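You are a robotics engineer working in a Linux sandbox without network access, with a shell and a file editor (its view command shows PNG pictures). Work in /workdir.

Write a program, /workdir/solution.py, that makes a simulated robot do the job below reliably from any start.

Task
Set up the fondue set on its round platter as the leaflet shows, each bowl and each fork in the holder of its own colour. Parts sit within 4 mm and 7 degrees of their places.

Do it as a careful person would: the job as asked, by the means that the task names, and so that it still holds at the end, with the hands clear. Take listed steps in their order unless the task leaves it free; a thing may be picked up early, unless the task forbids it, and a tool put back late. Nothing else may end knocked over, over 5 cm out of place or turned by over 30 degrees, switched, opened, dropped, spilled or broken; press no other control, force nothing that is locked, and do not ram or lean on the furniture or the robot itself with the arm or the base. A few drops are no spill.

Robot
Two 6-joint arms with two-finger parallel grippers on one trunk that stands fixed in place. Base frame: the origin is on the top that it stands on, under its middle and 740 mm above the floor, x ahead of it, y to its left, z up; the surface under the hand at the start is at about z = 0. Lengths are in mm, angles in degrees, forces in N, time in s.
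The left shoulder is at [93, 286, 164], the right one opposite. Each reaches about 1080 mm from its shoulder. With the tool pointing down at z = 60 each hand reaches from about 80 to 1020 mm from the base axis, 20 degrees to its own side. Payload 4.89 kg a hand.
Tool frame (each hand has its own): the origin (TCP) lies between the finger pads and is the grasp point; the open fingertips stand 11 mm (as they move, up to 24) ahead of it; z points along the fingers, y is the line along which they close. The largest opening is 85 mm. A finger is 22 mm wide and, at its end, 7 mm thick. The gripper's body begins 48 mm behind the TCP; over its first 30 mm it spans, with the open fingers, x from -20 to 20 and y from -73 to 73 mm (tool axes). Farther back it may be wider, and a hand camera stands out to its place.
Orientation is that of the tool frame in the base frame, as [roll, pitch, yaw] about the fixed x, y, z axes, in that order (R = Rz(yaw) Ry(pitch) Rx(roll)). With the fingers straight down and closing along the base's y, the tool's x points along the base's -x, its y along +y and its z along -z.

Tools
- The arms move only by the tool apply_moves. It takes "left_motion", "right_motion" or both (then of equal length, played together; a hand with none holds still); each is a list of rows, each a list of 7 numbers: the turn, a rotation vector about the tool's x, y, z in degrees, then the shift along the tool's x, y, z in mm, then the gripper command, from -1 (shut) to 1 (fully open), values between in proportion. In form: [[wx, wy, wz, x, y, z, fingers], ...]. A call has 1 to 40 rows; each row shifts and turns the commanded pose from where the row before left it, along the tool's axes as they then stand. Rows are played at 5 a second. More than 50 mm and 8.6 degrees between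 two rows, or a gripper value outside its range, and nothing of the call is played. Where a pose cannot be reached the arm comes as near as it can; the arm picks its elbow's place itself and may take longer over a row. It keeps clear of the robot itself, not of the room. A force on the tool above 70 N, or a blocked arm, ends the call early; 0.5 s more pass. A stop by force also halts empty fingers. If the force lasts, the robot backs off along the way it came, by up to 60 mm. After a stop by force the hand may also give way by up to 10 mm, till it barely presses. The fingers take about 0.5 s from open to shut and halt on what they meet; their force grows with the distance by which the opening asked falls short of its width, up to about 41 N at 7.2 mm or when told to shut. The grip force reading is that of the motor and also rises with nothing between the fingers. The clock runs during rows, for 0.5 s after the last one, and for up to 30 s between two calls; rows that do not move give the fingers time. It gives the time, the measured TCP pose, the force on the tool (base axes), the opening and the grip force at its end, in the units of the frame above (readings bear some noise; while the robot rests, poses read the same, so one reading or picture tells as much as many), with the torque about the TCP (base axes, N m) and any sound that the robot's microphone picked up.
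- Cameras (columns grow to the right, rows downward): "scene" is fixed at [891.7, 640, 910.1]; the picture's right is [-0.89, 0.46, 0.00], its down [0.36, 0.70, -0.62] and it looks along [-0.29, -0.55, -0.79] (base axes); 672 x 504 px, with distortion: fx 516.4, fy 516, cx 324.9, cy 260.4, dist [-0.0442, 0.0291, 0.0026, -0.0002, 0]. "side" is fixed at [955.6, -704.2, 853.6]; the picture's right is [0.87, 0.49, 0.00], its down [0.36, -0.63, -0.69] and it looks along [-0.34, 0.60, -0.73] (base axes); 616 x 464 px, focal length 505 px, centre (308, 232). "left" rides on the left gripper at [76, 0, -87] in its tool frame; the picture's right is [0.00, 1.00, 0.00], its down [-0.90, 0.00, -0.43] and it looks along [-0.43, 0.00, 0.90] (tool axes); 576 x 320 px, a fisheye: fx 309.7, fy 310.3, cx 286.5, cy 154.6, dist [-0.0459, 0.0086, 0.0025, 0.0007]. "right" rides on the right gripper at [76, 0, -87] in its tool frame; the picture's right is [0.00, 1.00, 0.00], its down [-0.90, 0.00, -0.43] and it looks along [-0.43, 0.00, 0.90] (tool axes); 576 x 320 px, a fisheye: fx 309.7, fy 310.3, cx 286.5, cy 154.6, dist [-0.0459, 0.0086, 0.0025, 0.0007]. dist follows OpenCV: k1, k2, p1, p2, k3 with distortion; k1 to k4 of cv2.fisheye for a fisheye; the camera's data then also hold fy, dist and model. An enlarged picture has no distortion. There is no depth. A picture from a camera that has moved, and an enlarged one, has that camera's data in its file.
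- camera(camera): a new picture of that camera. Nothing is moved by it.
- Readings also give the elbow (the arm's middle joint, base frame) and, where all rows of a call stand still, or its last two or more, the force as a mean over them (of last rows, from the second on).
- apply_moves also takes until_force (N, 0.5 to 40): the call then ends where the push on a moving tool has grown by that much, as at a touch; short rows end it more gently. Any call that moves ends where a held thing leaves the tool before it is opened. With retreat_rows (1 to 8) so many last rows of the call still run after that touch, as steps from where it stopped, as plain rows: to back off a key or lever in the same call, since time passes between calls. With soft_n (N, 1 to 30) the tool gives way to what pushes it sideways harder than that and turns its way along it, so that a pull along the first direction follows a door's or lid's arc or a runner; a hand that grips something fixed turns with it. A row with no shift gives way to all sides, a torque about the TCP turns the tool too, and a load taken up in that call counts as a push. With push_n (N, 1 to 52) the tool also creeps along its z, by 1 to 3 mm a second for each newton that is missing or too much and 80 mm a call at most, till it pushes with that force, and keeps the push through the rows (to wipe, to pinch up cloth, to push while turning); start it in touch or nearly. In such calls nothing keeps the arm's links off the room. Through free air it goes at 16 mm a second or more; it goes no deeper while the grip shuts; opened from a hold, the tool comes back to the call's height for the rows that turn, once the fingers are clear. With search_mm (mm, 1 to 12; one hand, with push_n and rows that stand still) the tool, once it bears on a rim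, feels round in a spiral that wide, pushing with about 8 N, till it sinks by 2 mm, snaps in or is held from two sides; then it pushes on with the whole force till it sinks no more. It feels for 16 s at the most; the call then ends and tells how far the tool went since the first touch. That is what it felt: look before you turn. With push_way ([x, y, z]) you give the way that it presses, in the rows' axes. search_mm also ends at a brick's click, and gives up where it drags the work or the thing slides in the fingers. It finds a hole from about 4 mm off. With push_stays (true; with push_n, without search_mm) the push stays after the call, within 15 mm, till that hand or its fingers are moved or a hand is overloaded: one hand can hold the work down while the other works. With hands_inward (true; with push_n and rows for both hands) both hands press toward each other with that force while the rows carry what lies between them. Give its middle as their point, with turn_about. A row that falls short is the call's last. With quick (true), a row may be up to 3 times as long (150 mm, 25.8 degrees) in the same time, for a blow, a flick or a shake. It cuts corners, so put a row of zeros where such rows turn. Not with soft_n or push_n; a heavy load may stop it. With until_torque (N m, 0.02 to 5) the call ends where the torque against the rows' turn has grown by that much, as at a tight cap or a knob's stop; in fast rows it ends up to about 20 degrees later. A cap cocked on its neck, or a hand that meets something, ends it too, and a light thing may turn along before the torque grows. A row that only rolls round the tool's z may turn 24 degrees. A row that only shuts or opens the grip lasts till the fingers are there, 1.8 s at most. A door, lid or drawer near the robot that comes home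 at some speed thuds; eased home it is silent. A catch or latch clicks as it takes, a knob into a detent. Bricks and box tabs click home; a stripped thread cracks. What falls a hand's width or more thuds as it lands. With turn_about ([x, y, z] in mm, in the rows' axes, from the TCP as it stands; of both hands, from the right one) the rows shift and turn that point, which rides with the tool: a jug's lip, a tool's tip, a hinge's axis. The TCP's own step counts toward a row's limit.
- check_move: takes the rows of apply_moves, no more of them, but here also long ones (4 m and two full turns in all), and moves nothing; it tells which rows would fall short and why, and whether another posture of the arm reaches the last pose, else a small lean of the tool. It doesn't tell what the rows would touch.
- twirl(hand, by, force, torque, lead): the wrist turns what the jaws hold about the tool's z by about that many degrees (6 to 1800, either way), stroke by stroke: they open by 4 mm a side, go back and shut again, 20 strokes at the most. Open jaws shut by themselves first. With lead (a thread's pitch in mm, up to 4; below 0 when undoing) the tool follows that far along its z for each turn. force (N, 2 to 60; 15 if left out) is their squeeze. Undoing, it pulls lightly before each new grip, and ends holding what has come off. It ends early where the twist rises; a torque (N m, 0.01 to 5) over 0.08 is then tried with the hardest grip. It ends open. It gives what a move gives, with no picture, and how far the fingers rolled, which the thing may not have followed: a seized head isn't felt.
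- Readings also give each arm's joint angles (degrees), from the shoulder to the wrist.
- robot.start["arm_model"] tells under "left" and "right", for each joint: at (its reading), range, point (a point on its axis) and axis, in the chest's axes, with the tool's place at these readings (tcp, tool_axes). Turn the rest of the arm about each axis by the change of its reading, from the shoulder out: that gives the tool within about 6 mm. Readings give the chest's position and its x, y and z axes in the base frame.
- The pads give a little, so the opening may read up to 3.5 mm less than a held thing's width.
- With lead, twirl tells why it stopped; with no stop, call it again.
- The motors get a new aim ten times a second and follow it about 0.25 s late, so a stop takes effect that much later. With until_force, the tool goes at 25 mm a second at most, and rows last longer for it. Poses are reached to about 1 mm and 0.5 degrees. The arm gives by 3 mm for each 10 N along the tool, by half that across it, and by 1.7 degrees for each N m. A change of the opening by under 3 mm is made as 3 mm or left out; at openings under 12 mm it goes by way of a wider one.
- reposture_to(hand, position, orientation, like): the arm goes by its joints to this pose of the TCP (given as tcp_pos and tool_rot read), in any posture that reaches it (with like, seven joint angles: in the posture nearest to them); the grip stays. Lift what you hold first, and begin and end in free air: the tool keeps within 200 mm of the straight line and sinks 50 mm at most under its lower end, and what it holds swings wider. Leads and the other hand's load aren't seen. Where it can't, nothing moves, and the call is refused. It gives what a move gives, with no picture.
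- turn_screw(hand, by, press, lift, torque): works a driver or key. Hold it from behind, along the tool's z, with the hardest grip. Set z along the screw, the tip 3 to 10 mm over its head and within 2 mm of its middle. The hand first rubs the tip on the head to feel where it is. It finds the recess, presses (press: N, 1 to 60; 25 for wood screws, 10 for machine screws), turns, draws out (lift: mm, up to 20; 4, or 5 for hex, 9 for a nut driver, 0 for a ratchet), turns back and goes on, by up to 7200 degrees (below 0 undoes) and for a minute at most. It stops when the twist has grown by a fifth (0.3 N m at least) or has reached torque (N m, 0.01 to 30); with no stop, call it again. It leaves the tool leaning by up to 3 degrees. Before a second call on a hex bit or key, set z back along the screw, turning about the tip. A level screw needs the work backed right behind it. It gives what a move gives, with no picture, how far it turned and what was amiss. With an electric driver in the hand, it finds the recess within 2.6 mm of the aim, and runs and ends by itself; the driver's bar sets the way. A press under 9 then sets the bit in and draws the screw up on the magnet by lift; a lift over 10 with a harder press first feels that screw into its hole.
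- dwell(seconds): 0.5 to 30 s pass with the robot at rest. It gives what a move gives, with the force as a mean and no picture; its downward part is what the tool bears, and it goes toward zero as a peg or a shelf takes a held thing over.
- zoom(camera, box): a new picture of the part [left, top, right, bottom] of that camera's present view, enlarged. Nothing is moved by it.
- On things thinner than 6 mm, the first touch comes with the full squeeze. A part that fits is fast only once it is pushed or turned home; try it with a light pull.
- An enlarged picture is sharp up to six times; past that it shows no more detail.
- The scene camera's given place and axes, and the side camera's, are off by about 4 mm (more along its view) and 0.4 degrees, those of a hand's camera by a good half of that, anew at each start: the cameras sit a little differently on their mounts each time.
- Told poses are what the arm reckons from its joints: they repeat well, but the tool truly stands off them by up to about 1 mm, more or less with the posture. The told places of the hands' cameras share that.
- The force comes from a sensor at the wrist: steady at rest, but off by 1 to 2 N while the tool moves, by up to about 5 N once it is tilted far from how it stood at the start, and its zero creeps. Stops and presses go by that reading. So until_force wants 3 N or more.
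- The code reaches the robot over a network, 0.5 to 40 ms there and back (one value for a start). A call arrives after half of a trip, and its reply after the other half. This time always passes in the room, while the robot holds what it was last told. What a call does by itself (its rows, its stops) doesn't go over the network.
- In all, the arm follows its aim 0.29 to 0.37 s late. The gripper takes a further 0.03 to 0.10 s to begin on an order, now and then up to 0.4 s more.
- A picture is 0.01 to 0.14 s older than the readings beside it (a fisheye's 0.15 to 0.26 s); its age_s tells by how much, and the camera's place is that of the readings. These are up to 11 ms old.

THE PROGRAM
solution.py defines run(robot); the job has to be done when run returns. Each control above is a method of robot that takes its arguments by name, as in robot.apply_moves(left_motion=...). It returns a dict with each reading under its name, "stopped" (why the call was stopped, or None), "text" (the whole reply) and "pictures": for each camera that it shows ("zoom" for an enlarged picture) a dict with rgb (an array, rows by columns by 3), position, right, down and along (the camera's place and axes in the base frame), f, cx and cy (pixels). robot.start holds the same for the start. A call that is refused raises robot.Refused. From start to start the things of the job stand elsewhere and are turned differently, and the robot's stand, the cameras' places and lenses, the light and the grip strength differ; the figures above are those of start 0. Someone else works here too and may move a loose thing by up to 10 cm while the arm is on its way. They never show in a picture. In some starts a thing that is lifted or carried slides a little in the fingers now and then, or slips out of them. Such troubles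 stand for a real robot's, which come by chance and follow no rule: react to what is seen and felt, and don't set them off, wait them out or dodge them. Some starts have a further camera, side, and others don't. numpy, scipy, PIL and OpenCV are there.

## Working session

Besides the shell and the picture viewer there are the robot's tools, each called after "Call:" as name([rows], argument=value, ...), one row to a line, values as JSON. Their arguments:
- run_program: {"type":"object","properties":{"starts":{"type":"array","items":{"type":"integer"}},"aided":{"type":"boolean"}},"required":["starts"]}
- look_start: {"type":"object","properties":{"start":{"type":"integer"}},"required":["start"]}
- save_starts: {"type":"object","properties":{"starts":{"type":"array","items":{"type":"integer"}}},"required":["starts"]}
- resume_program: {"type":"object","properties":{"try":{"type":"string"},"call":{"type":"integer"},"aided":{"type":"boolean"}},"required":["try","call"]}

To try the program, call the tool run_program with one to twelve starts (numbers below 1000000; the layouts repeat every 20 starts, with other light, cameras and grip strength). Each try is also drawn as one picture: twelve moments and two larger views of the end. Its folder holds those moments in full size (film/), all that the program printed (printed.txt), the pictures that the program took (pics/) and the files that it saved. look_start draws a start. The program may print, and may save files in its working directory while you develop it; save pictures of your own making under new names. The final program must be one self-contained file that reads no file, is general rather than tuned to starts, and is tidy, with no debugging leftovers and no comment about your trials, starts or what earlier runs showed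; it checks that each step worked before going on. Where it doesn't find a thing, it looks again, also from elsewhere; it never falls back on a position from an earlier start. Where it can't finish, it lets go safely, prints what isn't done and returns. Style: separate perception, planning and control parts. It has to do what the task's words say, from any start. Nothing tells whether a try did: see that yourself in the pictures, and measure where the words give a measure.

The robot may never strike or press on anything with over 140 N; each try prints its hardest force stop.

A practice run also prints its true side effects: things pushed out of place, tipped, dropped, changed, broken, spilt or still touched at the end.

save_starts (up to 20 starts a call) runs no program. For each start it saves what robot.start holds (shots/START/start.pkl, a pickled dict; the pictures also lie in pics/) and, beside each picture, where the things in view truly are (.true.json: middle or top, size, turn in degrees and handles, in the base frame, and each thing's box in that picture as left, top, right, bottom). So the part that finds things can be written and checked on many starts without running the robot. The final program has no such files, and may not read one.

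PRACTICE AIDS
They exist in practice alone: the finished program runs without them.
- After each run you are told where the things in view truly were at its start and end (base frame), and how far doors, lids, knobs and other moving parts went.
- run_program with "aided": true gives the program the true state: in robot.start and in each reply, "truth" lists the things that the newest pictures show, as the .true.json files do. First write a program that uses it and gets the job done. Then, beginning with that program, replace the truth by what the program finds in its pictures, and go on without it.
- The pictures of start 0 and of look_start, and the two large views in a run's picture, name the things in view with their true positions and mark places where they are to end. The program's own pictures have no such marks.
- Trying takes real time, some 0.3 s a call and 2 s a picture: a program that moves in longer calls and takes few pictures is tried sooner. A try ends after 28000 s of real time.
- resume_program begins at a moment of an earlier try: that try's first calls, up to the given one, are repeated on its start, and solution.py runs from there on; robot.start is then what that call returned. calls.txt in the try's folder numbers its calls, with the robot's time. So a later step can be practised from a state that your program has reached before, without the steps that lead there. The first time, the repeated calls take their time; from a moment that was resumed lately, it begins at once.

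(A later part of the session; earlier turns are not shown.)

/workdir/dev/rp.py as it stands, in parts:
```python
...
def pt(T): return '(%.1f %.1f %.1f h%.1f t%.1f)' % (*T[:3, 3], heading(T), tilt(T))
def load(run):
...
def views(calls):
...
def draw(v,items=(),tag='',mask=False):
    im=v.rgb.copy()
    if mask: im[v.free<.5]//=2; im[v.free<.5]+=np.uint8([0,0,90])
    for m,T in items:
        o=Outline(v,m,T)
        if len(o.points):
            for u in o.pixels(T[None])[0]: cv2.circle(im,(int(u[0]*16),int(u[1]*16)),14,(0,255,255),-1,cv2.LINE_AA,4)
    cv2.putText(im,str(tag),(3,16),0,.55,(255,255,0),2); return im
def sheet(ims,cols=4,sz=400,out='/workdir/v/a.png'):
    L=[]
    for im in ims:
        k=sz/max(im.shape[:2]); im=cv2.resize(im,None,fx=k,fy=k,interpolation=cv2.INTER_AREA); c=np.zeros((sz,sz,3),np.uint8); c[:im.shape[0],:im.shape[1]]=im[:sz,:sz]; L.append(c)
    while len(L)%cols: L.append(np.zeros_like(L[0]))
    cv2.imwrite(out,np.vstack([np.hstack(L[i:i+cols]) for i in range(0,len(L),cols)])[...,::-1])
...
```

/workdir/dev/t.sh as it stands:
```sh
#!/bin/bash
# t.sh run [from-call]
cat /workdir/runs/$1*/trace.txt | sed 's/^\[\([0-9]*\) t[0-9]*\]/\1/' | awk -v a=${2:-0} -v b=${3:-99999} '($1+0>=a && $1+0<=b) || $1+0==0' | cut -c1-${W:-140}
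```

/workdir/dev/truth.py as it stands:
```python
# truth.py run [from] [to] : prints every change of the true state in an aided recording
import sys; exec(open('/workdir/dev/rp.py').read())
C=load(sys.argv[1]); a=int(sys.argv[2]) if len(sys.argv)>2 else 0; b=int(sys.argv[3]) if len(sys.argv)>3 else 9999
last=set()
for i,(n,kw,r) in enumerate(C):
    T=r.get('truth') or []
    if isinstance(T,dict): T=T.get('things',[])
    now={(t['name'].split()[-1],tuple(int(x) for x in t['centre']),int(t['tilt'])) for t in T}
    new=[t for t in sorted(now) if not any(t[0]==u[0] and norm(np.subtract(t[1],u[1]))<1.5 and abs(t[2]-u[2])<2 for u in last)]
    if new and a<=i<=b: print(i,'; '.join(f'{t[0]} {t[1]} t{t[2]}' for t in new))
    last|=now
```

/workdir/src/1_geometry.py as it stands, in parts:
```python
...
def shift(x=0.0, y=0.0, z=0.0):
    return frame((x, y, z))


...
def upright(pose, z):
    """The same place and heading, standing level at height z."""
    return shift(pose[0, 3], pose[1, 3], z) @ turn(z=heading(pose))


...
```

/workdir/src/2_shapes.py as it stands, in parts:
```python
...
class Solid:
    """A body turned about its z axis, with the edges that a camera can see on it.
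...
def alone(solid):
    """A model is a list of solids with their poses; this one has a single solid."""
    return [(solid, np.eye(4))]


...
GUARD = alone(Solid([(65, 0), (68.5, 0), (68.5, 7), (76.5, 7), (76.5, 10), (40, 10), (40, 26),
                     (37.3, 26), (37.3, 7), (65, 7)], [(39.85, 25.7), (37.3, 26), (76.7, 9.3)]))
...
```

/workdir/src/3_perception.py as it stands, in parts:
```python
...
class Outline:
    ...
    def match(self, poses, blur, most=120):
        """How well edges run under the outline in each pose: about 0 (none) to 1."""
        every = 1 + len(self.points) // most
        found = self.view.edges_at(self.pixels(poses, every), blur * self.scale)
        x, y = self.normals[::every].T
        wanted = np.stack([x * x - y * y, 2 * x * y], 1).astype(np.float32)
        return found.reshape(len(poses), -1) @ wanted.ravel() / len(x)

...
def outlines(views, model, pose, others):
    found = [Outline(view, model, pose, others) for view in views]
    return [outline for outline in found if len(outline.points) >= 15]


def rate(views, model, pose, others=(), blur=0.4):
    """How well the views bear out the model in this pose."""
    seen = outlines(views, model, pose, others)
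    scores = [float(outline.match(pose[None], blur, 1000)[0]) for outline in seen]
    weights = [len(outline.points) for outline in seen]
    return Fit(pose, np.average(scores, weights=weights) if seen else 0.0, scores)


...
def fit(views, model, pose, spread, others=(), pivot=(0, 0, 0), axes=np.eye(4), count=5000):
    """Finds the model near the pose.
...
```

View /workdir/v/a.png

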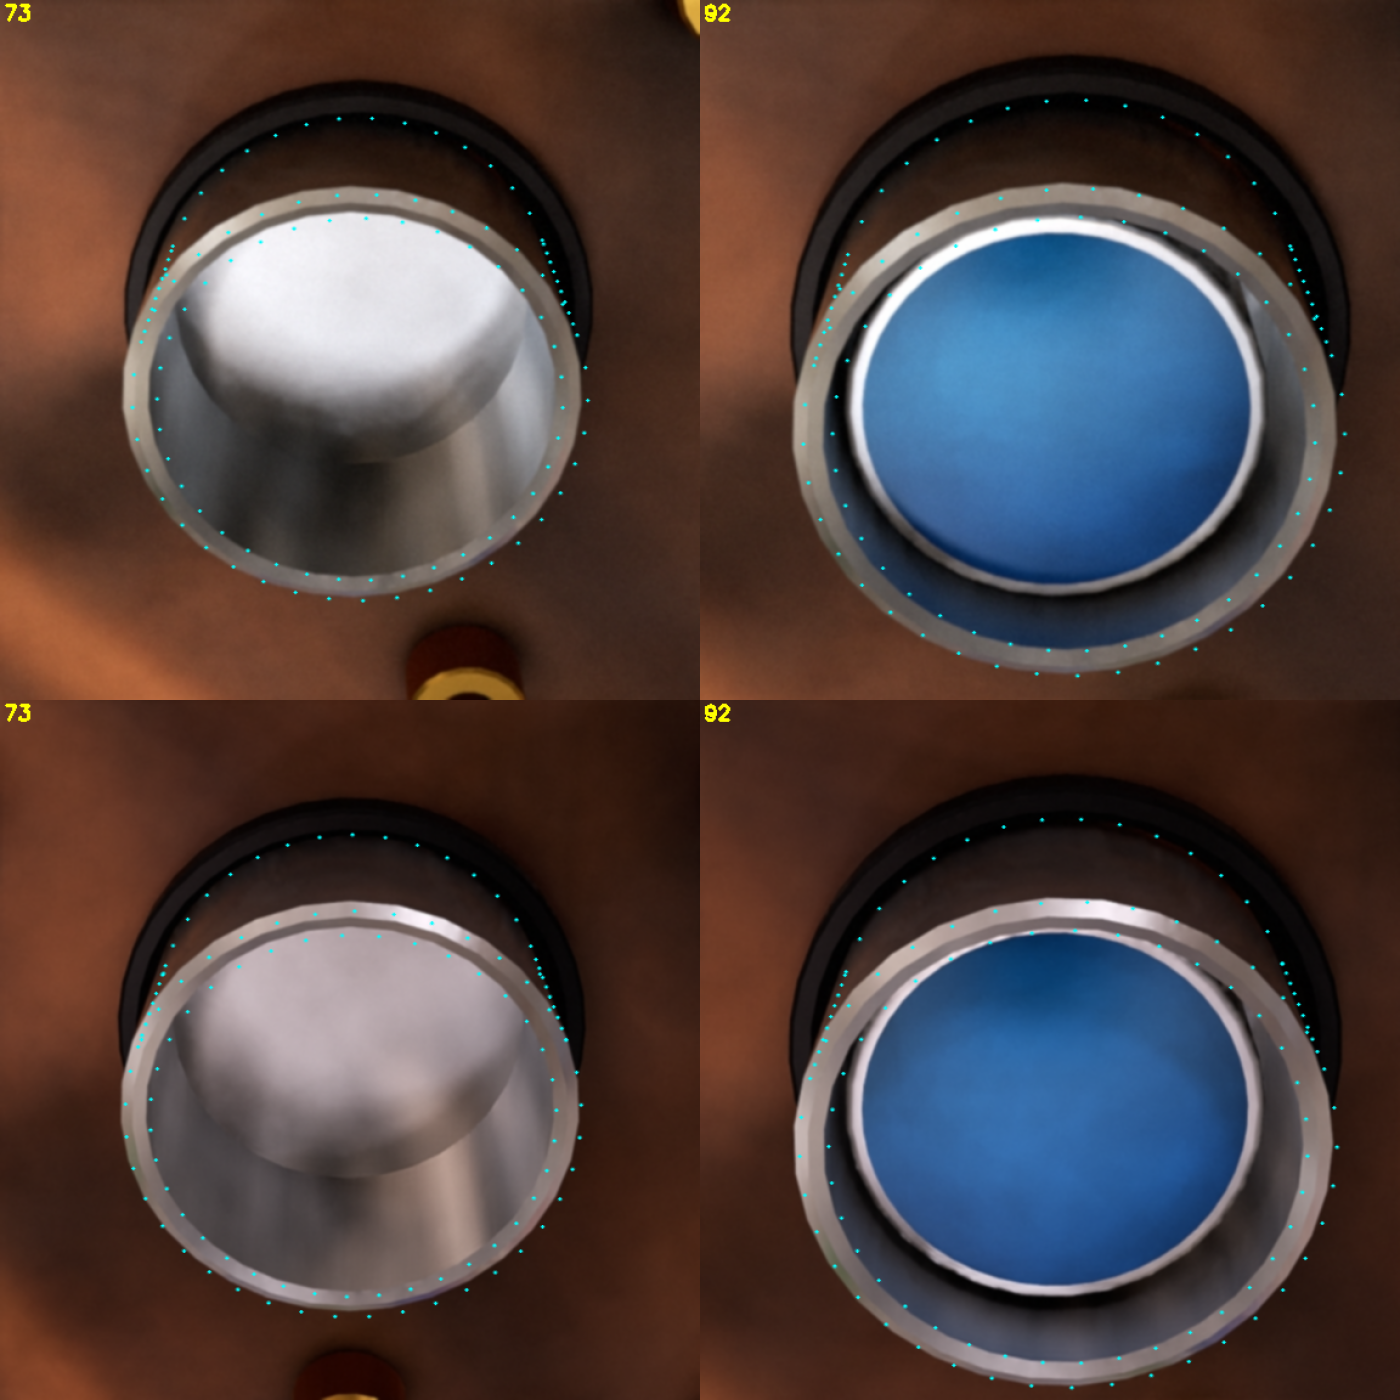

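```bash
cd /workdir; cat > /tmp/a.py <<'E'
exec(open('/workdir/dev/rp.py').read())
for s,a,b in((0,104,147),(3,104,134),(7,104,134),(9,104,115),(11,123,160),(11,246,259),(12,108,136)):
    C=load(f'021_start{s}')[:b]; out=[]
    for i in range(a,b):
        n,kw,r=C[i]
        if 'until_force' in kw or i>=b-3:
            T={t['name'].split()[-1]:t for t in r['truth']}
            if 'crown' in T and 'cup' in T:
                c,u=T['crown'],T['cup']
                out.append('(%d %d %d t%d y%d|%d)'%(c['centre'][0]-u['centre'][0],c['centre'][1]-u['centre'][1],c['centre'][2],c['tilt'],c['yaw'],u['yaw']))
    print(s,' '.join(out))
E
python3 /tmp/a.py
```

```text
0 (0 0 63 t3 y-173|104) (-1 0 65 t4 y-173|104) (0 -1 64 t4 y-173|104) (1 1 63 t4 y-173|104) (-2 -1 65 t3 y-173|104) (1 -2 65 t3 y-173|104) (-1 2 65 t3 y-173|104) (-1 -3 65 t3 y-173|104) (1 0 64 t2 y-173|104) (-1 0 65 t2 y-173|104) (2 -1 64 t2 y-173|104) (0 2 65 t2 y-173|104) (-1 -2 65 t2 y-173|104) (3 1 64 t2 y-173|104) (-2 1 65 t2 y-173|104) (2 -4 64 t1 y-173|104) (0 0 58 t1 y-173|104) (0 0 58 t0 y-173|104) (0 0 58 t0 y-173|104)
3 (1 -1 64 t1 y-13|91) (1 0 64 t1 y-13|91) (1 -2 64 t2 y-13|91) (2 0 64 t1 y-13|91) (-1 -1 64 t0 y-13|91) (3 -2 64 t1 y-13|91) (1 0 64 t1 y-13|91) (0 -3 64 t3 y-13|91) (2 -1 64 t1 y-13|91) (-1 -2 63 t5 y-13|91) (4 -3 64 t1 y-13|91) (1 0 58 t0 y-13|91) (1 0 58 t0 y-13|91) (1 0 58 t0 y-13|91)
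7 (0 -1 64 t1 y61|105) (-1 -1 64 t0 y61|105) (0 -3 64 t0 y61|105) (1 -1 64 t1 y61|105) (-2 -2 64 t1 y61|105) (1 -4 64 t1 y61|105) (0 1 64 t0 y61|105) (-1 -4 64 t0 y61|105) (1 -2 64 t0 y61|105) (-1 -2 64 t1 y61|105) (3 -4 64 t0 y61|105) (0 0 58 t0 y61|105) (0 0 58 t0 y61|105) (0 0 58 t0 y61|105)
9 (0 -1 64 t1 y160|106) (-1 -1 63 t4 y160|106) (1 -2 65 t0 y159|106) (1 0 58 t0 y159|106) (1 0 58 t0 y159|106) (1 0 58 t0 y159|106)
11 (2 2 64 t1 y24|121) (1 3 64 t1 y24|121) (2 1 64 t1 y24|121) (3 3 64 t1 y24|121) (0 2 64 t1 y24|121) (4 1 64 t1 y24|121) (1 4 64 t1 y24|121) (1 0 64 t1 y24|121) (2 2 64 t0 y24|121) (0 3 64 t0 y24|121) (3 1 64 t0 y24|121) (1 4 64 t0 y24|121) (0 1 64 t1 y24|121) (5 3 64 t0 y24|121) (-1 4 64 t1 y24|121) (3 0 69 t0 y24|121) (3 -1 64 t0 y24|121) (3 -1 83 t0 y24|121)
11 (2 1 64 t1 y-35|121) (1 1 64 t1 y-35|121) (2 0 64 t1 y-35|121) (2 3 64 t1 y-35|121) (0 1 58 t0 y-35|121) (0 1 58 t0 y-35|121) (0 1 58 t0 y-35|121)
12 (-1 2 64 t1 y151|135) (-2 2 64 t1 y151|135) (-1 0 64 t1 y151|135) (0 3 64 t1 y151|135) (-3 2 64 t0 y151|135) (1 0 64 t0 y151|135) (-2 4 64 t1 y151|135) (-2 0 64 t1 y151|135) (0 1 64 t1 y151|135) (-2 1 64 t0 y151|135) (1 1 58 t1 y151|135) (1 1 58 t0 y151|135) (1 1 58 t0 y151|135)
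```

```bash
cd /workdir; for r in 0 3 7 9; do W=150 dev/t.sh 021_start$r | awk '/grip pan/{f=1} /grip .* fork|stock/{f=0} f' | grep -E "seat|held|gap|verify|platter|inspect" | tr -s ' ' | cut -c1-130; echo; done; python3 dev/truth.py 021_start0 | grep -E "guard|pan" | tail -8 | cut -c1-200
```

```text
375 inspect pan (476.6 -365.3 12.0 h45.1 t0.0) [61.9 65.4] 0.96
380 seat (609.6 4.4 170.6 h89.4 t0.2) 0.19
383 held [ 0.2 -2.1 0.5] [ 0.1 -0.2 -0.7] 0.5 [ 1.5 -1.1 0.8] [-1.8 -1.4 0.7] 0.53
383 platter (537.0 6.0 -0.5 h-0.9 t0.0) [37.9 46.3]
385 gap True [0.3 0.1 0.2] [-1.1 0. -3.7]
390 platter (537.6 6.2 -0.5 h-0.8 t0.0) [41.8 43.9]
390 verify (0.1 1.2 0.2 h-1.0 t0.0) 0.61 (0.2 0.8 0.1 h-0.5 t0.4) 0.63 0.85
396 inspect guard (465.8 355.7 12.0 h-0.0 t0.0) [26.9 33.4] 0.99
401 seat (509.7 -22.6 208.6 h-46.0 t0.2) 0.0
404 held [-1.1 0.3 0.8] [ 0.2 -0.5 0.7] 0.43 [-1.1 0.2 2.1] [-0.4 -0.7 0.2] 0.46
404 platter (537.2 6.5 0.0 h-0.9 t0.0) [42.3 42.3]
406 gap True [ 0.6 0.3 -0.8] [-0.1 1. 0.9]
411 platter (537.1 6.6 -0.4 h-0.9 t0.0) [44.8 43.8]
411 verify (0.0 0.7 -0.7 h-0.0 t0.0) 0.38 (0.7 0.3 -2.6 h-0.0 t0.2) 0.52 0.98

319 inspect pan (485.8 -365.8 12.0 h46.0 t0.0) [67.5 68.4] 0.94
324 seat (600.4 1.4 171.2 h90.4 t0.0) 0.19
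327 held [-0.5 -1. 0.3] [ 0.8 -0.1 0.6] 0.54 [ 1.8 -0.7 0.8] [0.5 0.2 2.3] 0.55
327 platter (529.8 0.4 0.1 h0.6 t0.0) [34.1 40.6]
329 gap True [ 0.5 0.5 -0.3] [ 0.2 -0.4 -4.8]
334 platter (529.8 0.4 -0.6 h0.6 t0.0) [36.5 38.8]
334 verify (-2.3 0.7 0.1 h1.4 t0.0) 0.62 (-2.4 0.7 0.2 h1.4 t0.1) 0.62 0.95
340 inspect guard (464.7 355.1 12.0 h-0.0 t0.0) [32.4 30.3] 0.99
345 seat (505.3 -27.9 208.7 h-44.0 t0.2) 0.0
348 held [-0.6 0.2 1.1] [ 0.2 -0.4 0.4] 0.46 [-0.5 0. 2.3] [-0.4 -0.7 0.1] 0.5
348 platter (528.0 0.2 -0.2 h0.4 t0.0) [46.1 47.5]
350 gap True [ 0. -0.2 4.7] [ 0.5 -0.1 -1. ]
352 gap True [-1.4 0.7 5.2] [ 0.5 -0.4 0.4]
354 gap True [ 0.3 -1.7 -0.8] [0. 0.2 0.2]
359 platter (528.0 0.1 0.1 h0.4 t0.0) [44.5 45.5]
359 verify (0.0 -0.9 -0.6 h0.0 t0.0) 0.38 (0.8 -1.3 -2.5 h-0.0 t0.2) 0.54 0.98

319 inspect pan (483.2 -372.0 12.0 h47.3 t0.0) [42.7 53.8] 0.91
324 seat (617.2 15.3 170.0 h90.5 t0.1) 0.19
327 held [ 1. -2.1 0.2] [-0.2 -0.4 -1.1] 0.52 [ 2.8 -1.4 -0.1] [-1.7 -1.8 0.6] 0.52
327 platter (545.6 12.8 -1.0 h0.0 t0.0) [34.7 40.3]
329 gap True [0.7 0.1 1.4] [-0.7 -1.1 -5.6]
334 platter (546.3 12.5 -0.4 h0.1 t0.0) [37.4 39.6]
334 verify (-0.8 2.2 -0.3 h0.2 t0.0) 0.62 (-0.9 2.1 -0.4 h1.3 t0.2) 0.61 0.95
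340 inspect guard (465.8 355.5 12.0 h-0.0 t0.0) [30.6 28.7] 0.99
345 seat (520.2 -17.2 208.2 h-45.1 t0.1) 0.0
348 held [-0.8 -0.6 1.3] [-0. -0.2 0.6] 0.52 [-1.2 -0.6 1.8] [-0.3 -0.1 0.2] 0.54
348 platter (545.0 13.9 -0.1 h0.1 t0.0) [38.9 43.9]
350 gap True [-0.1 -0.1 -0.9] [1.1 0.6 0.5]
355 platter (545.0 14.3 0.1 h0.1 t0.0) [41.2 42.7]
355 verify (-0.2 -0.8 -1.1 h-0.0 t0.0) 0.48 (0.0 -0.6 -1.9 h-0.0 t0.1) 0.55 0.98

301 inspect pan (476.5 -366.6 12.0 h45.0 t0.0) [45.5 54.2] 0.76
306 seat (616.5 8.4 170.6 h90.0 t0.2) 0.19
309 held [ 0.1 -2.4 0.4] [-0.1 -0.5 -0.3] 0.52 [ 0.4 -2.2 0.5] [-0.1 -0.8 -0.1] 0.53
309 platter (545.4 6.3 -1.1 h-0.4 t0.0) [28.5 35.2]
311 gap True [-0.5 0.5 0.8] [-0.5 -0.3 -3.3]
316 platter (545.3 6.3 -1.0 h-0.3 t0.0) [32.6 35.6]
316 verify (-0.7 2.0 0.2 h-0.8 t0.0) 0.6 (-0.9 2.0 0.4 h-0.8 t0.2) 0.62 0.88
322 inspect guard (464.8 355.8 12.0 h-0.0 t0.0) [29.8 28. ] 0.99
327 seat (518.6 -22.5 208.0 h-45.0 t0.0) 0.0
330 held [-0.7 -0.4 1.3] [ 0. -0.2 0.4] 0.49 [-0.8 -0.3 1.9] [-0.2 -0.3 0.1] 0.49
330 platter (543.5 7.7 -0.3 h-0.0 t0.0) [39.1 43.2]
332 gap True [ 0.4 -0.5 -0.9] [-0.7 0.4 1.1]
337 platter (543.2 7.8 -0.1 h-0.0 t0.0) [38.8 38.5]
337 verify (-0.2 -0.3 -1.1 h0.0 t0.0) 0.43 (0.0 0.0 -2.2 h0.0 t0.7) 0.54 0.98

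380 pan (473, -366, 67) t1
381 pan (541, 3, 167) t1
384 pan (537, 5, 152) t1
385 pan (537, 5, 144) t0
401 guard (465, 354, 45) t0
402 guard (538, 3, 210) t0
405 guard (535, 4, 198) t0
406 guard (536, 5, 186) t0
```

```bash
cd /workdir; cat > dev/c4.py <<'E'
exec(open('/workdir/dev/rp.py').read())
D=pickle.load(open('dev/cal.pkl','rb'))
ims=[]
for s,ni,nv,p0,p1 in ((0,396,411,(465.8,355.7),(537.2,5.5)),(7,340,355,(465.8,355.5),(544,15))):
    C=load(f'021_start{s}')[:nv+1]; V=views(C[:1]+C[ni-5:]); V={k+ni-6:v for k,v in V.items()}
    for v in V.values(): v.mount=D[s,v.side]['m']
    ks=sorted(V); print(ks)
    A=[V[k] for k in ks[:3]]
    f=fit(A,GUARD,shift(*p0,12),(3,3,4,0,0,0)); print(pt(f.pose),f.scores)
    g=fit([V[nv]],GUARD,shift(*p1,173),(4,4,4,0,0,0)); print(pt(g.pose),g.scores)
    c=upright(f.pose,12)
    for r0,r1,z0,z1 in((35,42,22,29),(73,80,4,13)):
        R=[]
        for r in np.arange(r0,r1,.2):
            for z in np.arange(z0,z1,.3):
                m=alone(Solid([(0,0),(1,0),(1,1)],[(r,z)]))
                R.append((np.mean([o.match(c[None],.3,400)[0] for o in outlines(A,m,c,())]),r,z))
        R.sort(reverse=True); seen=[]
        for q in R:
            if all(abs(q[1]-u[1])>.9 or abs(q[2]-u[2])>2 for u in seen): seen.append(q); print('  score %.2f r %.1f z %.1f'%q)
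            if len(seen)>2: break
    ims+=[draw(A[1],[(GUARD,c)]),draw(V[nv],[(GUARD,upright(g.pose,173))])]
sheet(ims,2,700)
E
time python3 dev/c4.py
```

```text
[394, 396, 399, 403, 404, 410, 411]
(467.0 356.1 10.1 h0.0 t0.0) [0.37809205055236816, 0.31561771035194397, 0.3480871915817261]
(537.4 4.9 170.2 h-0.0 t0.0) [0.5142434239387512]
  score 0.46 r 37.6 z 23.8
  score 0.34 r 39.8 z 24.4
  score 0.32 r 38.2 z 25.9
  score 0.42 r 76.4 z 7.9
  score 0.27 r 76.4 z 10.0
  score 0.27 r 78.0 z 5.5
[338, 340, 343, 347, 348, 354, 355]
(466.5 355.3 10.1 h-0.0 t0.0) [0.37379664182662964, 0.411288857460022, 0.3885243833065033]
(545.7 11.7 171.3 h0.0 t0.0) [0.5496920347213745]
  score 0.51 r 37.4 z 24.1
  score 0.35 r 38.2 z 26.5
  score 0.33 r 40.4 z 24.1
  score 0.35 r 76.6 z 7.3
  score 0.26 r 75.8 z 9.4
  score 0.26 r 76.2 z 11.5
real	0m12.986s
user	0m13.368s
sys	0m0.366s
```

View /workdir/v/a.png

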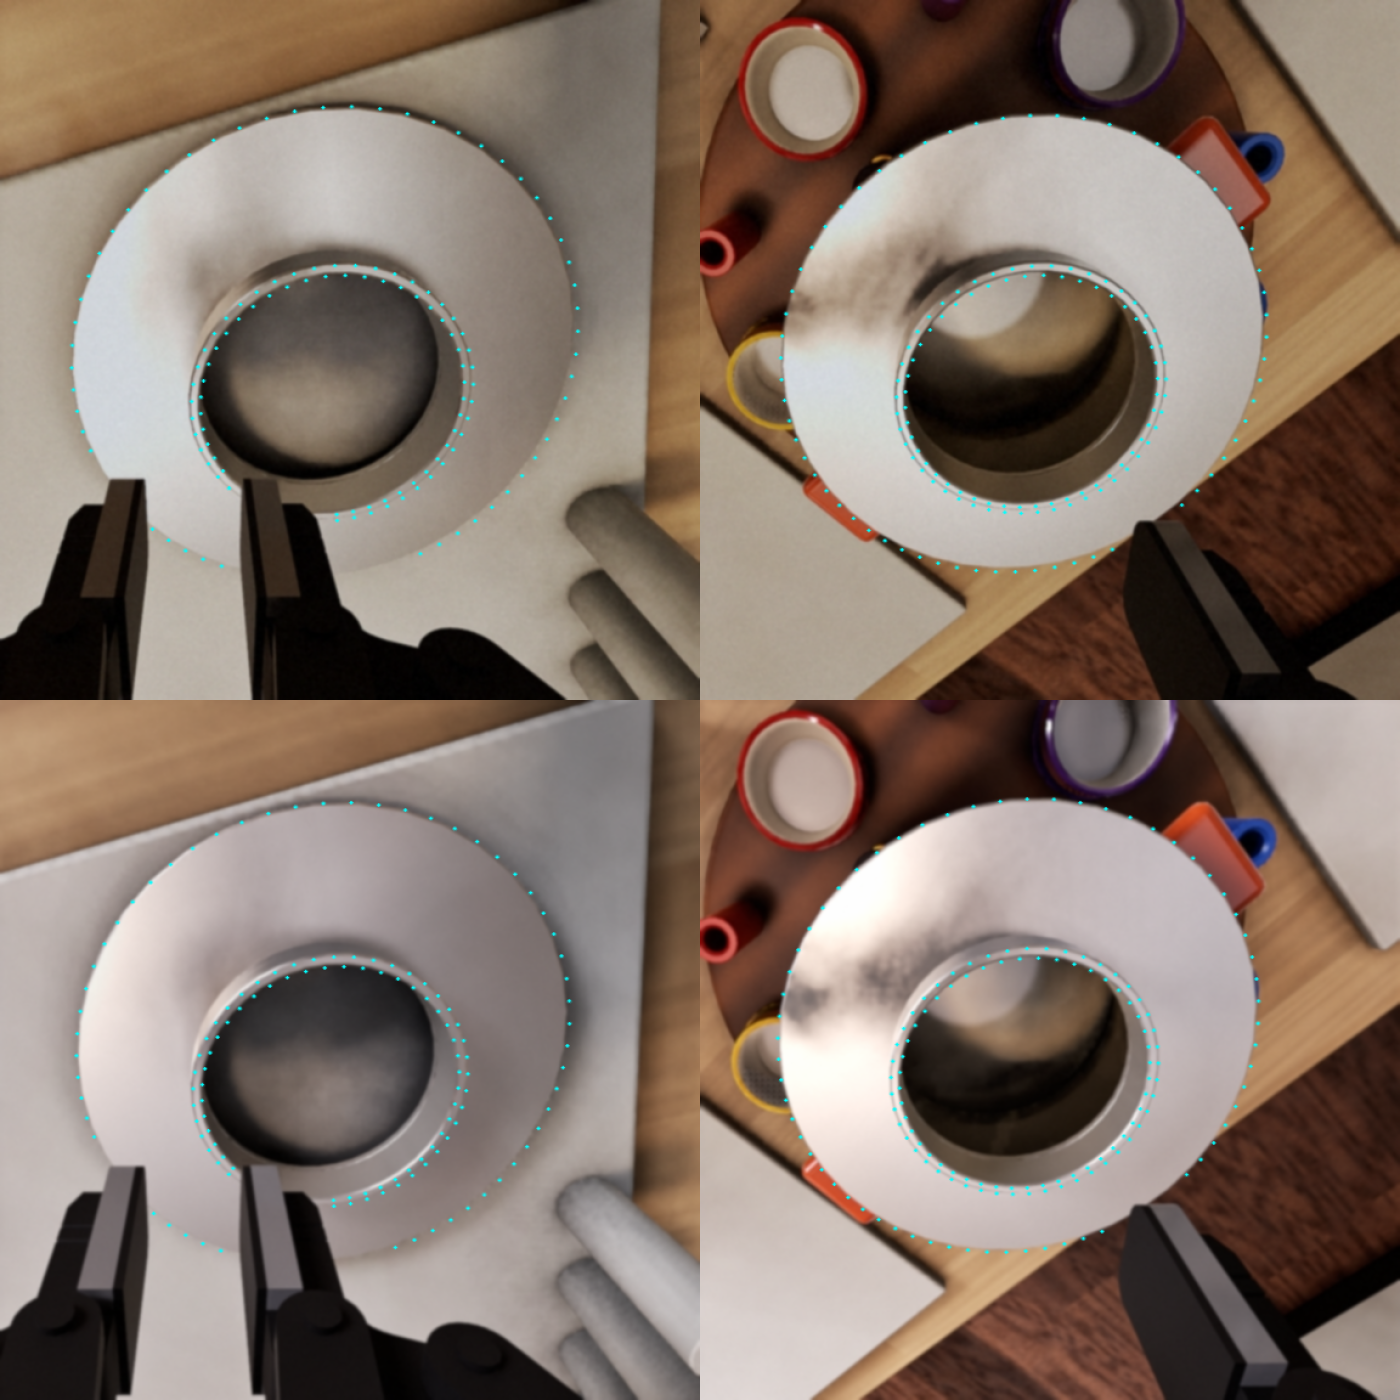

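```bash
cd /workdir; cat > dev/c4.py <<'E'
exec(open('/workdir/dev/rp.py').read())
D=pickle.load(open('dev/cal.pkl','rb'))
from scipy.optimize import minimize
def model(p): return alone(Solid([(65, 0), (68.5, 0), (68.5, 6), (p[4], 6), (p[4], p[5]+.3), (p[0], 9), (p[0], p[1]+.2), (p[2], p[3]+.2), (p[6], p[7]), (65, 7)],[p[0:2],p[2:4],p[4:6],p[6:8]]))
p=np.array([39.9,24,37.35,24.1,76.6,7.4,37.35,7])
sets=[]
for s,ni,nv,p0,p1 in ((0,396,411,(467,356),(537.2,5.5)),(7,340,355,(466.5,355.3),(545.7,11.7)),(3,340,359,(465.7,355.3),(527,-1)),(9,322,337,(465.8,355.8),(544,6))):
    C=load(f'021_start{s}')[:nv+1]; V=views(C[:1]+C[ni-5:]); V={k+ni-6:v for k,v in V.items()}; del C
    for v in V.values(): v.mount=D[s,v.side]['m']
    ks=sorted(V); A=[V[k] for k in ks[:3]]
    sets+=[[A,shift(*p0,12)],[[V[nv]],shift(*p1,173)]]
for it in range(2):
    for S in sets: S[1]=fit(S[0],model(p),S[1],(3,3,0,0,0,0),count=500).pose
    for j in (6,0,2,4):
        R=[]
        for dr in np.arange(-.8,.9,.2):
          for dz in np.arange(-2,2.1,.4)*(2 if j==6 and not it else 1):
            m=alone(Solid([(0,0),(1,0),(1,1)],[(p[j]+dr,p[j+1]+dz)]))
            R.append((np.mean([o.match(c[None],.3,400)[0] for A,c in sets for o in outlines(A,m,c,())]),p[j]+dr,p[j+1]+dz))
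        b=max(R); p[j:j+2]=b[1:]; print(j,'%.2f'%b[0],p)
for A,c in sets:
    f=fit(A,model(p),c,(3,3,4,0,0,0)); print(pt(f.pose),np.array(f.scores),np.array(rate(A,model(p),c).scores))
E
time python3 dev/c4.py
```

```text
6 0.33 [39.9  24.   37.35 24.1  76.6   7.4  37.15  5.4 ]
0 0.33 [39.9  24.   37.35 24.1  76.6   7.4  37.15  5.4 ]
2 0.45 [39.9  24.   37.55 24.1  76.6   7.4  37.15  5.4 ]
4 0.45 [39.9  24.   37.55 24.1  76.6   7.4  37.15  5.4 ]
6 0.35 [39.9  24.   37.55 24.1  76.6   7.4  37.15  5.4 ]
0 0.33 [39.9  23.2  37.55 24.1  76.6   7.4  37.15  5.4 ]
2 0.46 [39.9  23.2  37.55 24.1  76.6   7.4  37.15  5.4 ]
4 0.45 [39.9  23.2  37.55 24.1  76.6   7.4  37.15  5.4 ]
(466.9 356.0 12.0 h-0.0 t0.0) [0.38 0.4  0.37] [0.39 0.4  0.37]
(537.4 5.0 172.4 h0.0 t0.0) [0.57] [0.49]
(466.5 355.3 12.2 h0.0 t0.0) [0.38 0.47 0.43] [0.38 0.48 0.42]
(545.7 11.8 173.3 h-0.0 t0.0) [0.57] [0.55]
(465.8 355.7 12.1 h0.0 t0.0) [0.43 0.48 0.48] [0.43 0.49 0.47]
(530.4 -1.7 172.9 h-0.0 t0.0) [0.59] [0.58]
(465.9 355.6 12.2 h0.0 t0.0) [0.36 0.42 0.4 ] [0.36 0.43 0.38]
(543.9 6.4 173.1 h0.0 t0.0) [0.52] [0.52]
real	0m18.995s
user	0m19.248s
sys	0m0.355s
```

```bash
cd /workdir; W=170 dev/t.sh 021_start11 0 56 | head -24; W=170 dev/t.sh 021_start11 197 240 | grep -E "bowl|stock|there|fork|leaf";  W=170 dev/t.sh 021_start11 335 420 | head -50; python3 dev/truth.py 021_start7 | grep fork | tail -3 | cut -c1-150; python3 dev/truth.py 021_start9 | grep fork | tail -3| cut -c1-150
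```

```text
42 calibrated left (77.9 2.1 -84.6 h90.2 t25.7) (529.4 5.9 0.0 h0.1 t0.0)
54 calibrated right (78.8 2.6 -90.2 h89.9 t25.6) (529.5 7.8 0.0 h-0.1 t0.0)
54   spot guard (463.8 355.8 10.8 h-0.0 t0.0) 0.43 1.0 (466.0 347.4 3.4 h-0.0 t0.0) 0.22 1.0
54   spot trivet (634.8 -252.1 12.2 h0.0 t0.0) 0.57 1.0 (629.3 -236.2 15.6 h49.2 t0.0) 0.13 0.4
54   spot pan (534.7 -445.1 11.5 h171.7 t0.0) 0.55 0.83 (516.9 -12.6 12.5 h124.9 t0.0) 0.06 0.77
54   spot crown (723.8 -452.4 8.4 h-1.8 t21.1) 0.45 0.99 (493.5 -104.8 13.6 h0.0 t0.0) 0.38 0.48
54   spot red bowl (412.1 6.8 -4.5 h-0.0 t0.0) 0.55 0.99 (506.8 215.1 12.4 h0.0 t0.0) 0.5 0.88
54   spot yellow bowl (610.9 354.6 12.0 h0.0 t0.0) 0.49 0.85 (491.3 -106.5 -2.9 h0.1 t5.0) 0.41 0.9
54   spot green bowl (624.8 -62.2 -4.6 h0.0 t0.0) 0.49 0.99 (679.6 215.3 12.8 h-0.0 t0.0) 0.44 0.89
54   spot blue bowl (624.7 75.6 -4.5 h0.0 t0.0) 0.49 0.98 (344.7 223.9 0.2 h0.0 t0.0) 0.49 0.78
54   spot purple bowl (592.8 215.3 12.5 h0.0 t0.0) 0.46 0.91 (492.7 118.1 -2.9 h-0.0 t0.0) 0.37 0.84
54   spot tin (509.6 -202.2 11.7 h0.0 t0.0) 0.45 0.82 (495.7 -105.3 6.2 h-0.0 t0.0) 0.35 0.0
54   spot leg (679.4 293.0 12.8 h0.0 t0.0) 0.59 1.0 (679.6 338.8 11.8 h0.0 t0.0) 0.54 1.0
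54   spot leg (679.6 338.8 11.8 h0.0 t0.0) 0.54 1.0 (679.5 384.9 11.8 h-0.0 t0.0) 0.52 1.0
54   spot leg (679.5 384.9 11.8 h-0.0 t0.0) 0.52 1.0 (431.1 625.1 15.4 h-0.0 t0.0) 0.03 0.71
54   spot yellow fork (558.8 442.3 10.3 h0.0 t0.0) 0.4 0.99 (511.1 -124.5 4.0 h0.0 t0.0) 0.34 0.27
54   spot red fork (636.5 442.8 10.1 h0.0 t0.0) 0.39 0.99 (464.3 22.1 11.5 h-0.0 t0.0) 0.19 0.45
54   spot green fork (711.6 442.7 8.6 h0.0 t0.0) 0.52 0.99 (258.7 569.9 7.6 h-0.0 t0.0) 0.14 0.98
54   spot purple fork (674.7 442.8 10.8 h-0.0 t0.0) 0.43 0.99 (464.1 -10.8 11.1 h0.0 t0.0) 0.13 0.33
54   spot blue fork (598.3 442.5 10.3 h0.0 t0.0) 0.47 0.99 (508.8 135.0 4.3 h0.0 t0.0) 0.33 0.35
54   spot cup (422.6 -205.1 11.9 h0.0 t0.0) 0.38 1.0 (344.8 223.9 1.4 h-0.0 t0.0) 0.44 0.88
54 grip cup (422.6 -205.1 42.9 h30.0 t0.0) 13.3
234 stock (529.9 6.9 -0.2 h0.0 t0.0) 0.39
234   spot red bowl (412.1 6.7 -4.6 h-0.0 t0.0) 0.56 0.99 (507.0 215.2 12.2 h0.0 t0.0) 0.5 0.88
234   spot yellow bowl (611.1 354.7 11.7 h-0.0 t0.0) 0.49 0.86 (492.9 -105.3 0.1 h0.0 t0.0) 0.37 0.75
234   spot green bowl (625.0 -62.2 -4.4 h-0.0 t0.0) 0.47 0.99 (679.8 215.3 12.3 h-0.0 t0.0) 0.44 0.89
234   spot blue bowl (344.7 223.8 -0.2 h-0.0 t0.0) 0.49 0.8 (630.9 73.9 -1.4 h-0.3 t11.3) 0.47 0.81
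234   spot purple bowl (593.0 215.4 12.3 h-0.0 t0.0) 0.46 0.92 (494.0 119.8 -3.3 h0.0 t3.5) 0.41 0.84
234   there? tin 0.36 5
234   spot yellow fork (560.0 442.8 7.8 h0.0 t0.0) 0.4 0.99 (511.2 -124.0 3.1 h0.0 t0.0) 0.36 0.27
234   spot red fork (636.5 442.9 10.3 h-0.0 t0.0) 0.4 0.99 (463.7 21.9 10.6 h-0.0 t0.0) 0.2 0.5
234   spot green fork (711.1 442.6 10.0 h-0.0 t0.0) 0.54 0.99 (262.1 554.7 10.6 h0.0 t0.0) 0.16 0.82
234   spot purple fork (674.9 442.9 10.6 h0.0 t0.0) 0.46 0.99 (459.0 104.9 5.9 h-0.0 t0.0) 0.2 0.25
234   spot blue fork (598.6 442.5 9.8 h0.0 t0.0) 0.48 0.99 (508.9 135.3 4.1 h-0.0 t0.0) 0.34 0.35
234   there? cup 0.42 6
336     gap True [-0.3  0.3 -0.2] [ 0.2 -0.1 -2.9]
341   platter (529.4 7.9 -0.4 h-0.1 t0.0) [40.2 39.9]
341   verify (0.1 -0.0 0.1 h-0.1 t0.0) 0.33 (0.1 -0.1 0.1 h-0.1 t0.2) 0.33 0.98
343 MISHAP red bowl there is no room to take hold of it
374 stock (529.8 6.7 -0.4 h0.2 t0.0) 0.34
374   spot guard (463.6 355.9 10.9 h-0.0 t0.0) 0.42 1.0 (465.9 348.9 4.6 h-0.0 t0.0) 0.23 1.0
374   there? trivet 0.29 6
374   spot pan (534.9 -445.0 11.5 h171.7 t0.0) 0.55 0.83 (786.2 -149.5 11.6 h83.9 t0.0) 0.07 0.52
374   there? crown 0.49 5
374   spot red bowl (412.0 7.0 -4.8 h-0.0 t0.0) 0.55 0.99 (506.6 215.3 12.5 h0.0 t0.0) 0.49 0.87
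374   spot yellow bowl (610.7 354.8 11.8 h0.0 t0.0) 0.5 0.86 (493.5 -98.2 -1.6 h0.1 t11.8) 0.37 0.79
374   spot green bowl (679.3 215.4 12.8 h0.0 t0.0) 0.43 0.89 (625.1 -62.0 -4.4 h0.0 t0.0) 0.4 0.89
374   spot blue bowl (344.7 224.1 -0.0 h0.0 t0.0) 0.49 0.77 (630.5 73.7 -1.8 h-0.4 t10.8) 0.42 0.73
374   spot purple bowl (592.6 215.5 12.6 h-0.0 t0.0) 0.46 0.92 (495.0 118.0 -3.2 h-0.0 t4.7) 0.32 0.71
374   there? tin 0.0 0
374   there? leg 0.31 4
374   there? leg 0.31 5
374   there? leg 0.3 5
374   spot yellow fork (559.4 442.6 8.1 h-0.0 t0.0) 0.41 0.99 (514.9 -47.0 9.2 h0.0 t0.0) 0.25 0.94
374   spot red fork (636.1 442.8 10.7 h0.0 t0.0) 0.4 0.99 (462.3 -51.0 3.7 h-0.0 t0.0) 0.25 0.0
374   spot green fork (710.6 442.6 10.1 h0.0 t0.0) 0.51 0.99 (645.7 -48.3 10.7 h0.0 t0.0) 0.44 0.67
374   spot purple fork (674.4 442.9 11.0 h-0.0 t0.0) 0.43 0.99 (464.6 -12.3 9.0 h0.0 t0.0) 0.15 0.33
374   spot blue fork (597.7 442.7 7.3 h0.0 t0.0) 0.47 0.99 (508.3 134.5 5.3 h-0.0 t0.0) 0.33 0.36
374   there? cup 0.13 5
374   spot cup (506.5 215.3 13.8 h0.0 t0.0) 0.43 0.59 (690.9 282.8 4.8 h-1.3 t16.8) 0.17 0.93
376 MISHAP cup there is no room to take hold of it
407 stock (529.9 6.6 -0.4 h-0.1 t0.0) 0.34
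407   spot guard (463.7 355.9 10.5 h0.0 t0.0) 0.44 1.0 (465.9 347.2 4.1 h0.0 t0.0) 0.21 1.0
407   there? trivet 0.29 6
407   spot pan (534.8 -445.1 11.5 h171.7 t0.0) 0.54 0.83 (804.5 -328.3 12.3 h71.0 t0.0) 0.04 0.67
407   there? crown 0.51 6
407   spot red bowl (412.1 6.8 -4.3 h-0.0 t0.0) 0.52 0.99 (506.8 215.2 12.2 h-0.0 t0.0) 0.5 0.89
407   spot yellow bowl (611.0 354.8 11.7 h-0.0 t0.0) 0.49 0.87 (486.6 -101.0 -0.8 h-0.8 t14.4) 0.35 0.73
407   spot green bowl (679.7 215.4 12.4 h-0.0 t0.0) 0.44 0.9 (625.1 -62.0 -4.5 h0.0 t0.0) 0.42 0.88
407   spot blue bowl (344.7 223.9 -0.3 h0.0 t0.0) 0.5 0.75 (630.2 73.5 -1.8 h-0.4 t10.3) 0.43 0.73
407   spot purple bowl (592.8 215.4 12.4 h-0.0 t0.0) 0.45 0.91 (492.5 118.6 -1.8 h0.0 t0.0) 0.3 0.65
407   there? tin 0.0 0
407   there? leg 0.33 4
407   there? leg 0.3 5
407   there? leg 0.32 5
407   spot yellow fork (559.8 442.6 7.8 h0.0 t0.0) 0.4 0.99 (515.6 -48.1 12.0 h0.0 t0.0) 0.17 0.86
407   spot red fork (636.0 442.7 11.1 h0.0 t0.0) 0.39 0.99 (463.0 -50.7 3.0 h0.0 t0.0) 0.23 0.0
407   spot green fork (710.9 442.7 10.0 h-0.0 t0.0) 0.52 0.99 (645.3 -48.3 10.3 h0.0 t0.0) 0.43 0.65
407   spot purple fork (674.8 442.9 10.7 h-0.0 t0.0) 0.43 0.99 (461.7 106.9 14.3 h-0.0 t0.0) 0.21 0.35
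407   spot blue fork (598.4 442.5 9.9 h0.0 t0.0) 0.48 0.99 (509.0 134.9 4.1 h0.0 t0.0) 0.32 0.35
407   spot cup (510.2 219.7 8.8 h-0.0 t0.0) 0.29 0.88 (506.7 215.2 13.5 h0.0 t0.0) 0.44 0.58
409 MISHAP cup there is no room to take hold of it
417 fork (671, 15, 130) t0
418 fork (668, 17, 130) t1
419 fork (661, 20, 129) t7
392 fork (670, 8, 134) t0
393 fork (670, 8, 130) t0
394 fork (661, 13, 129) t7
```

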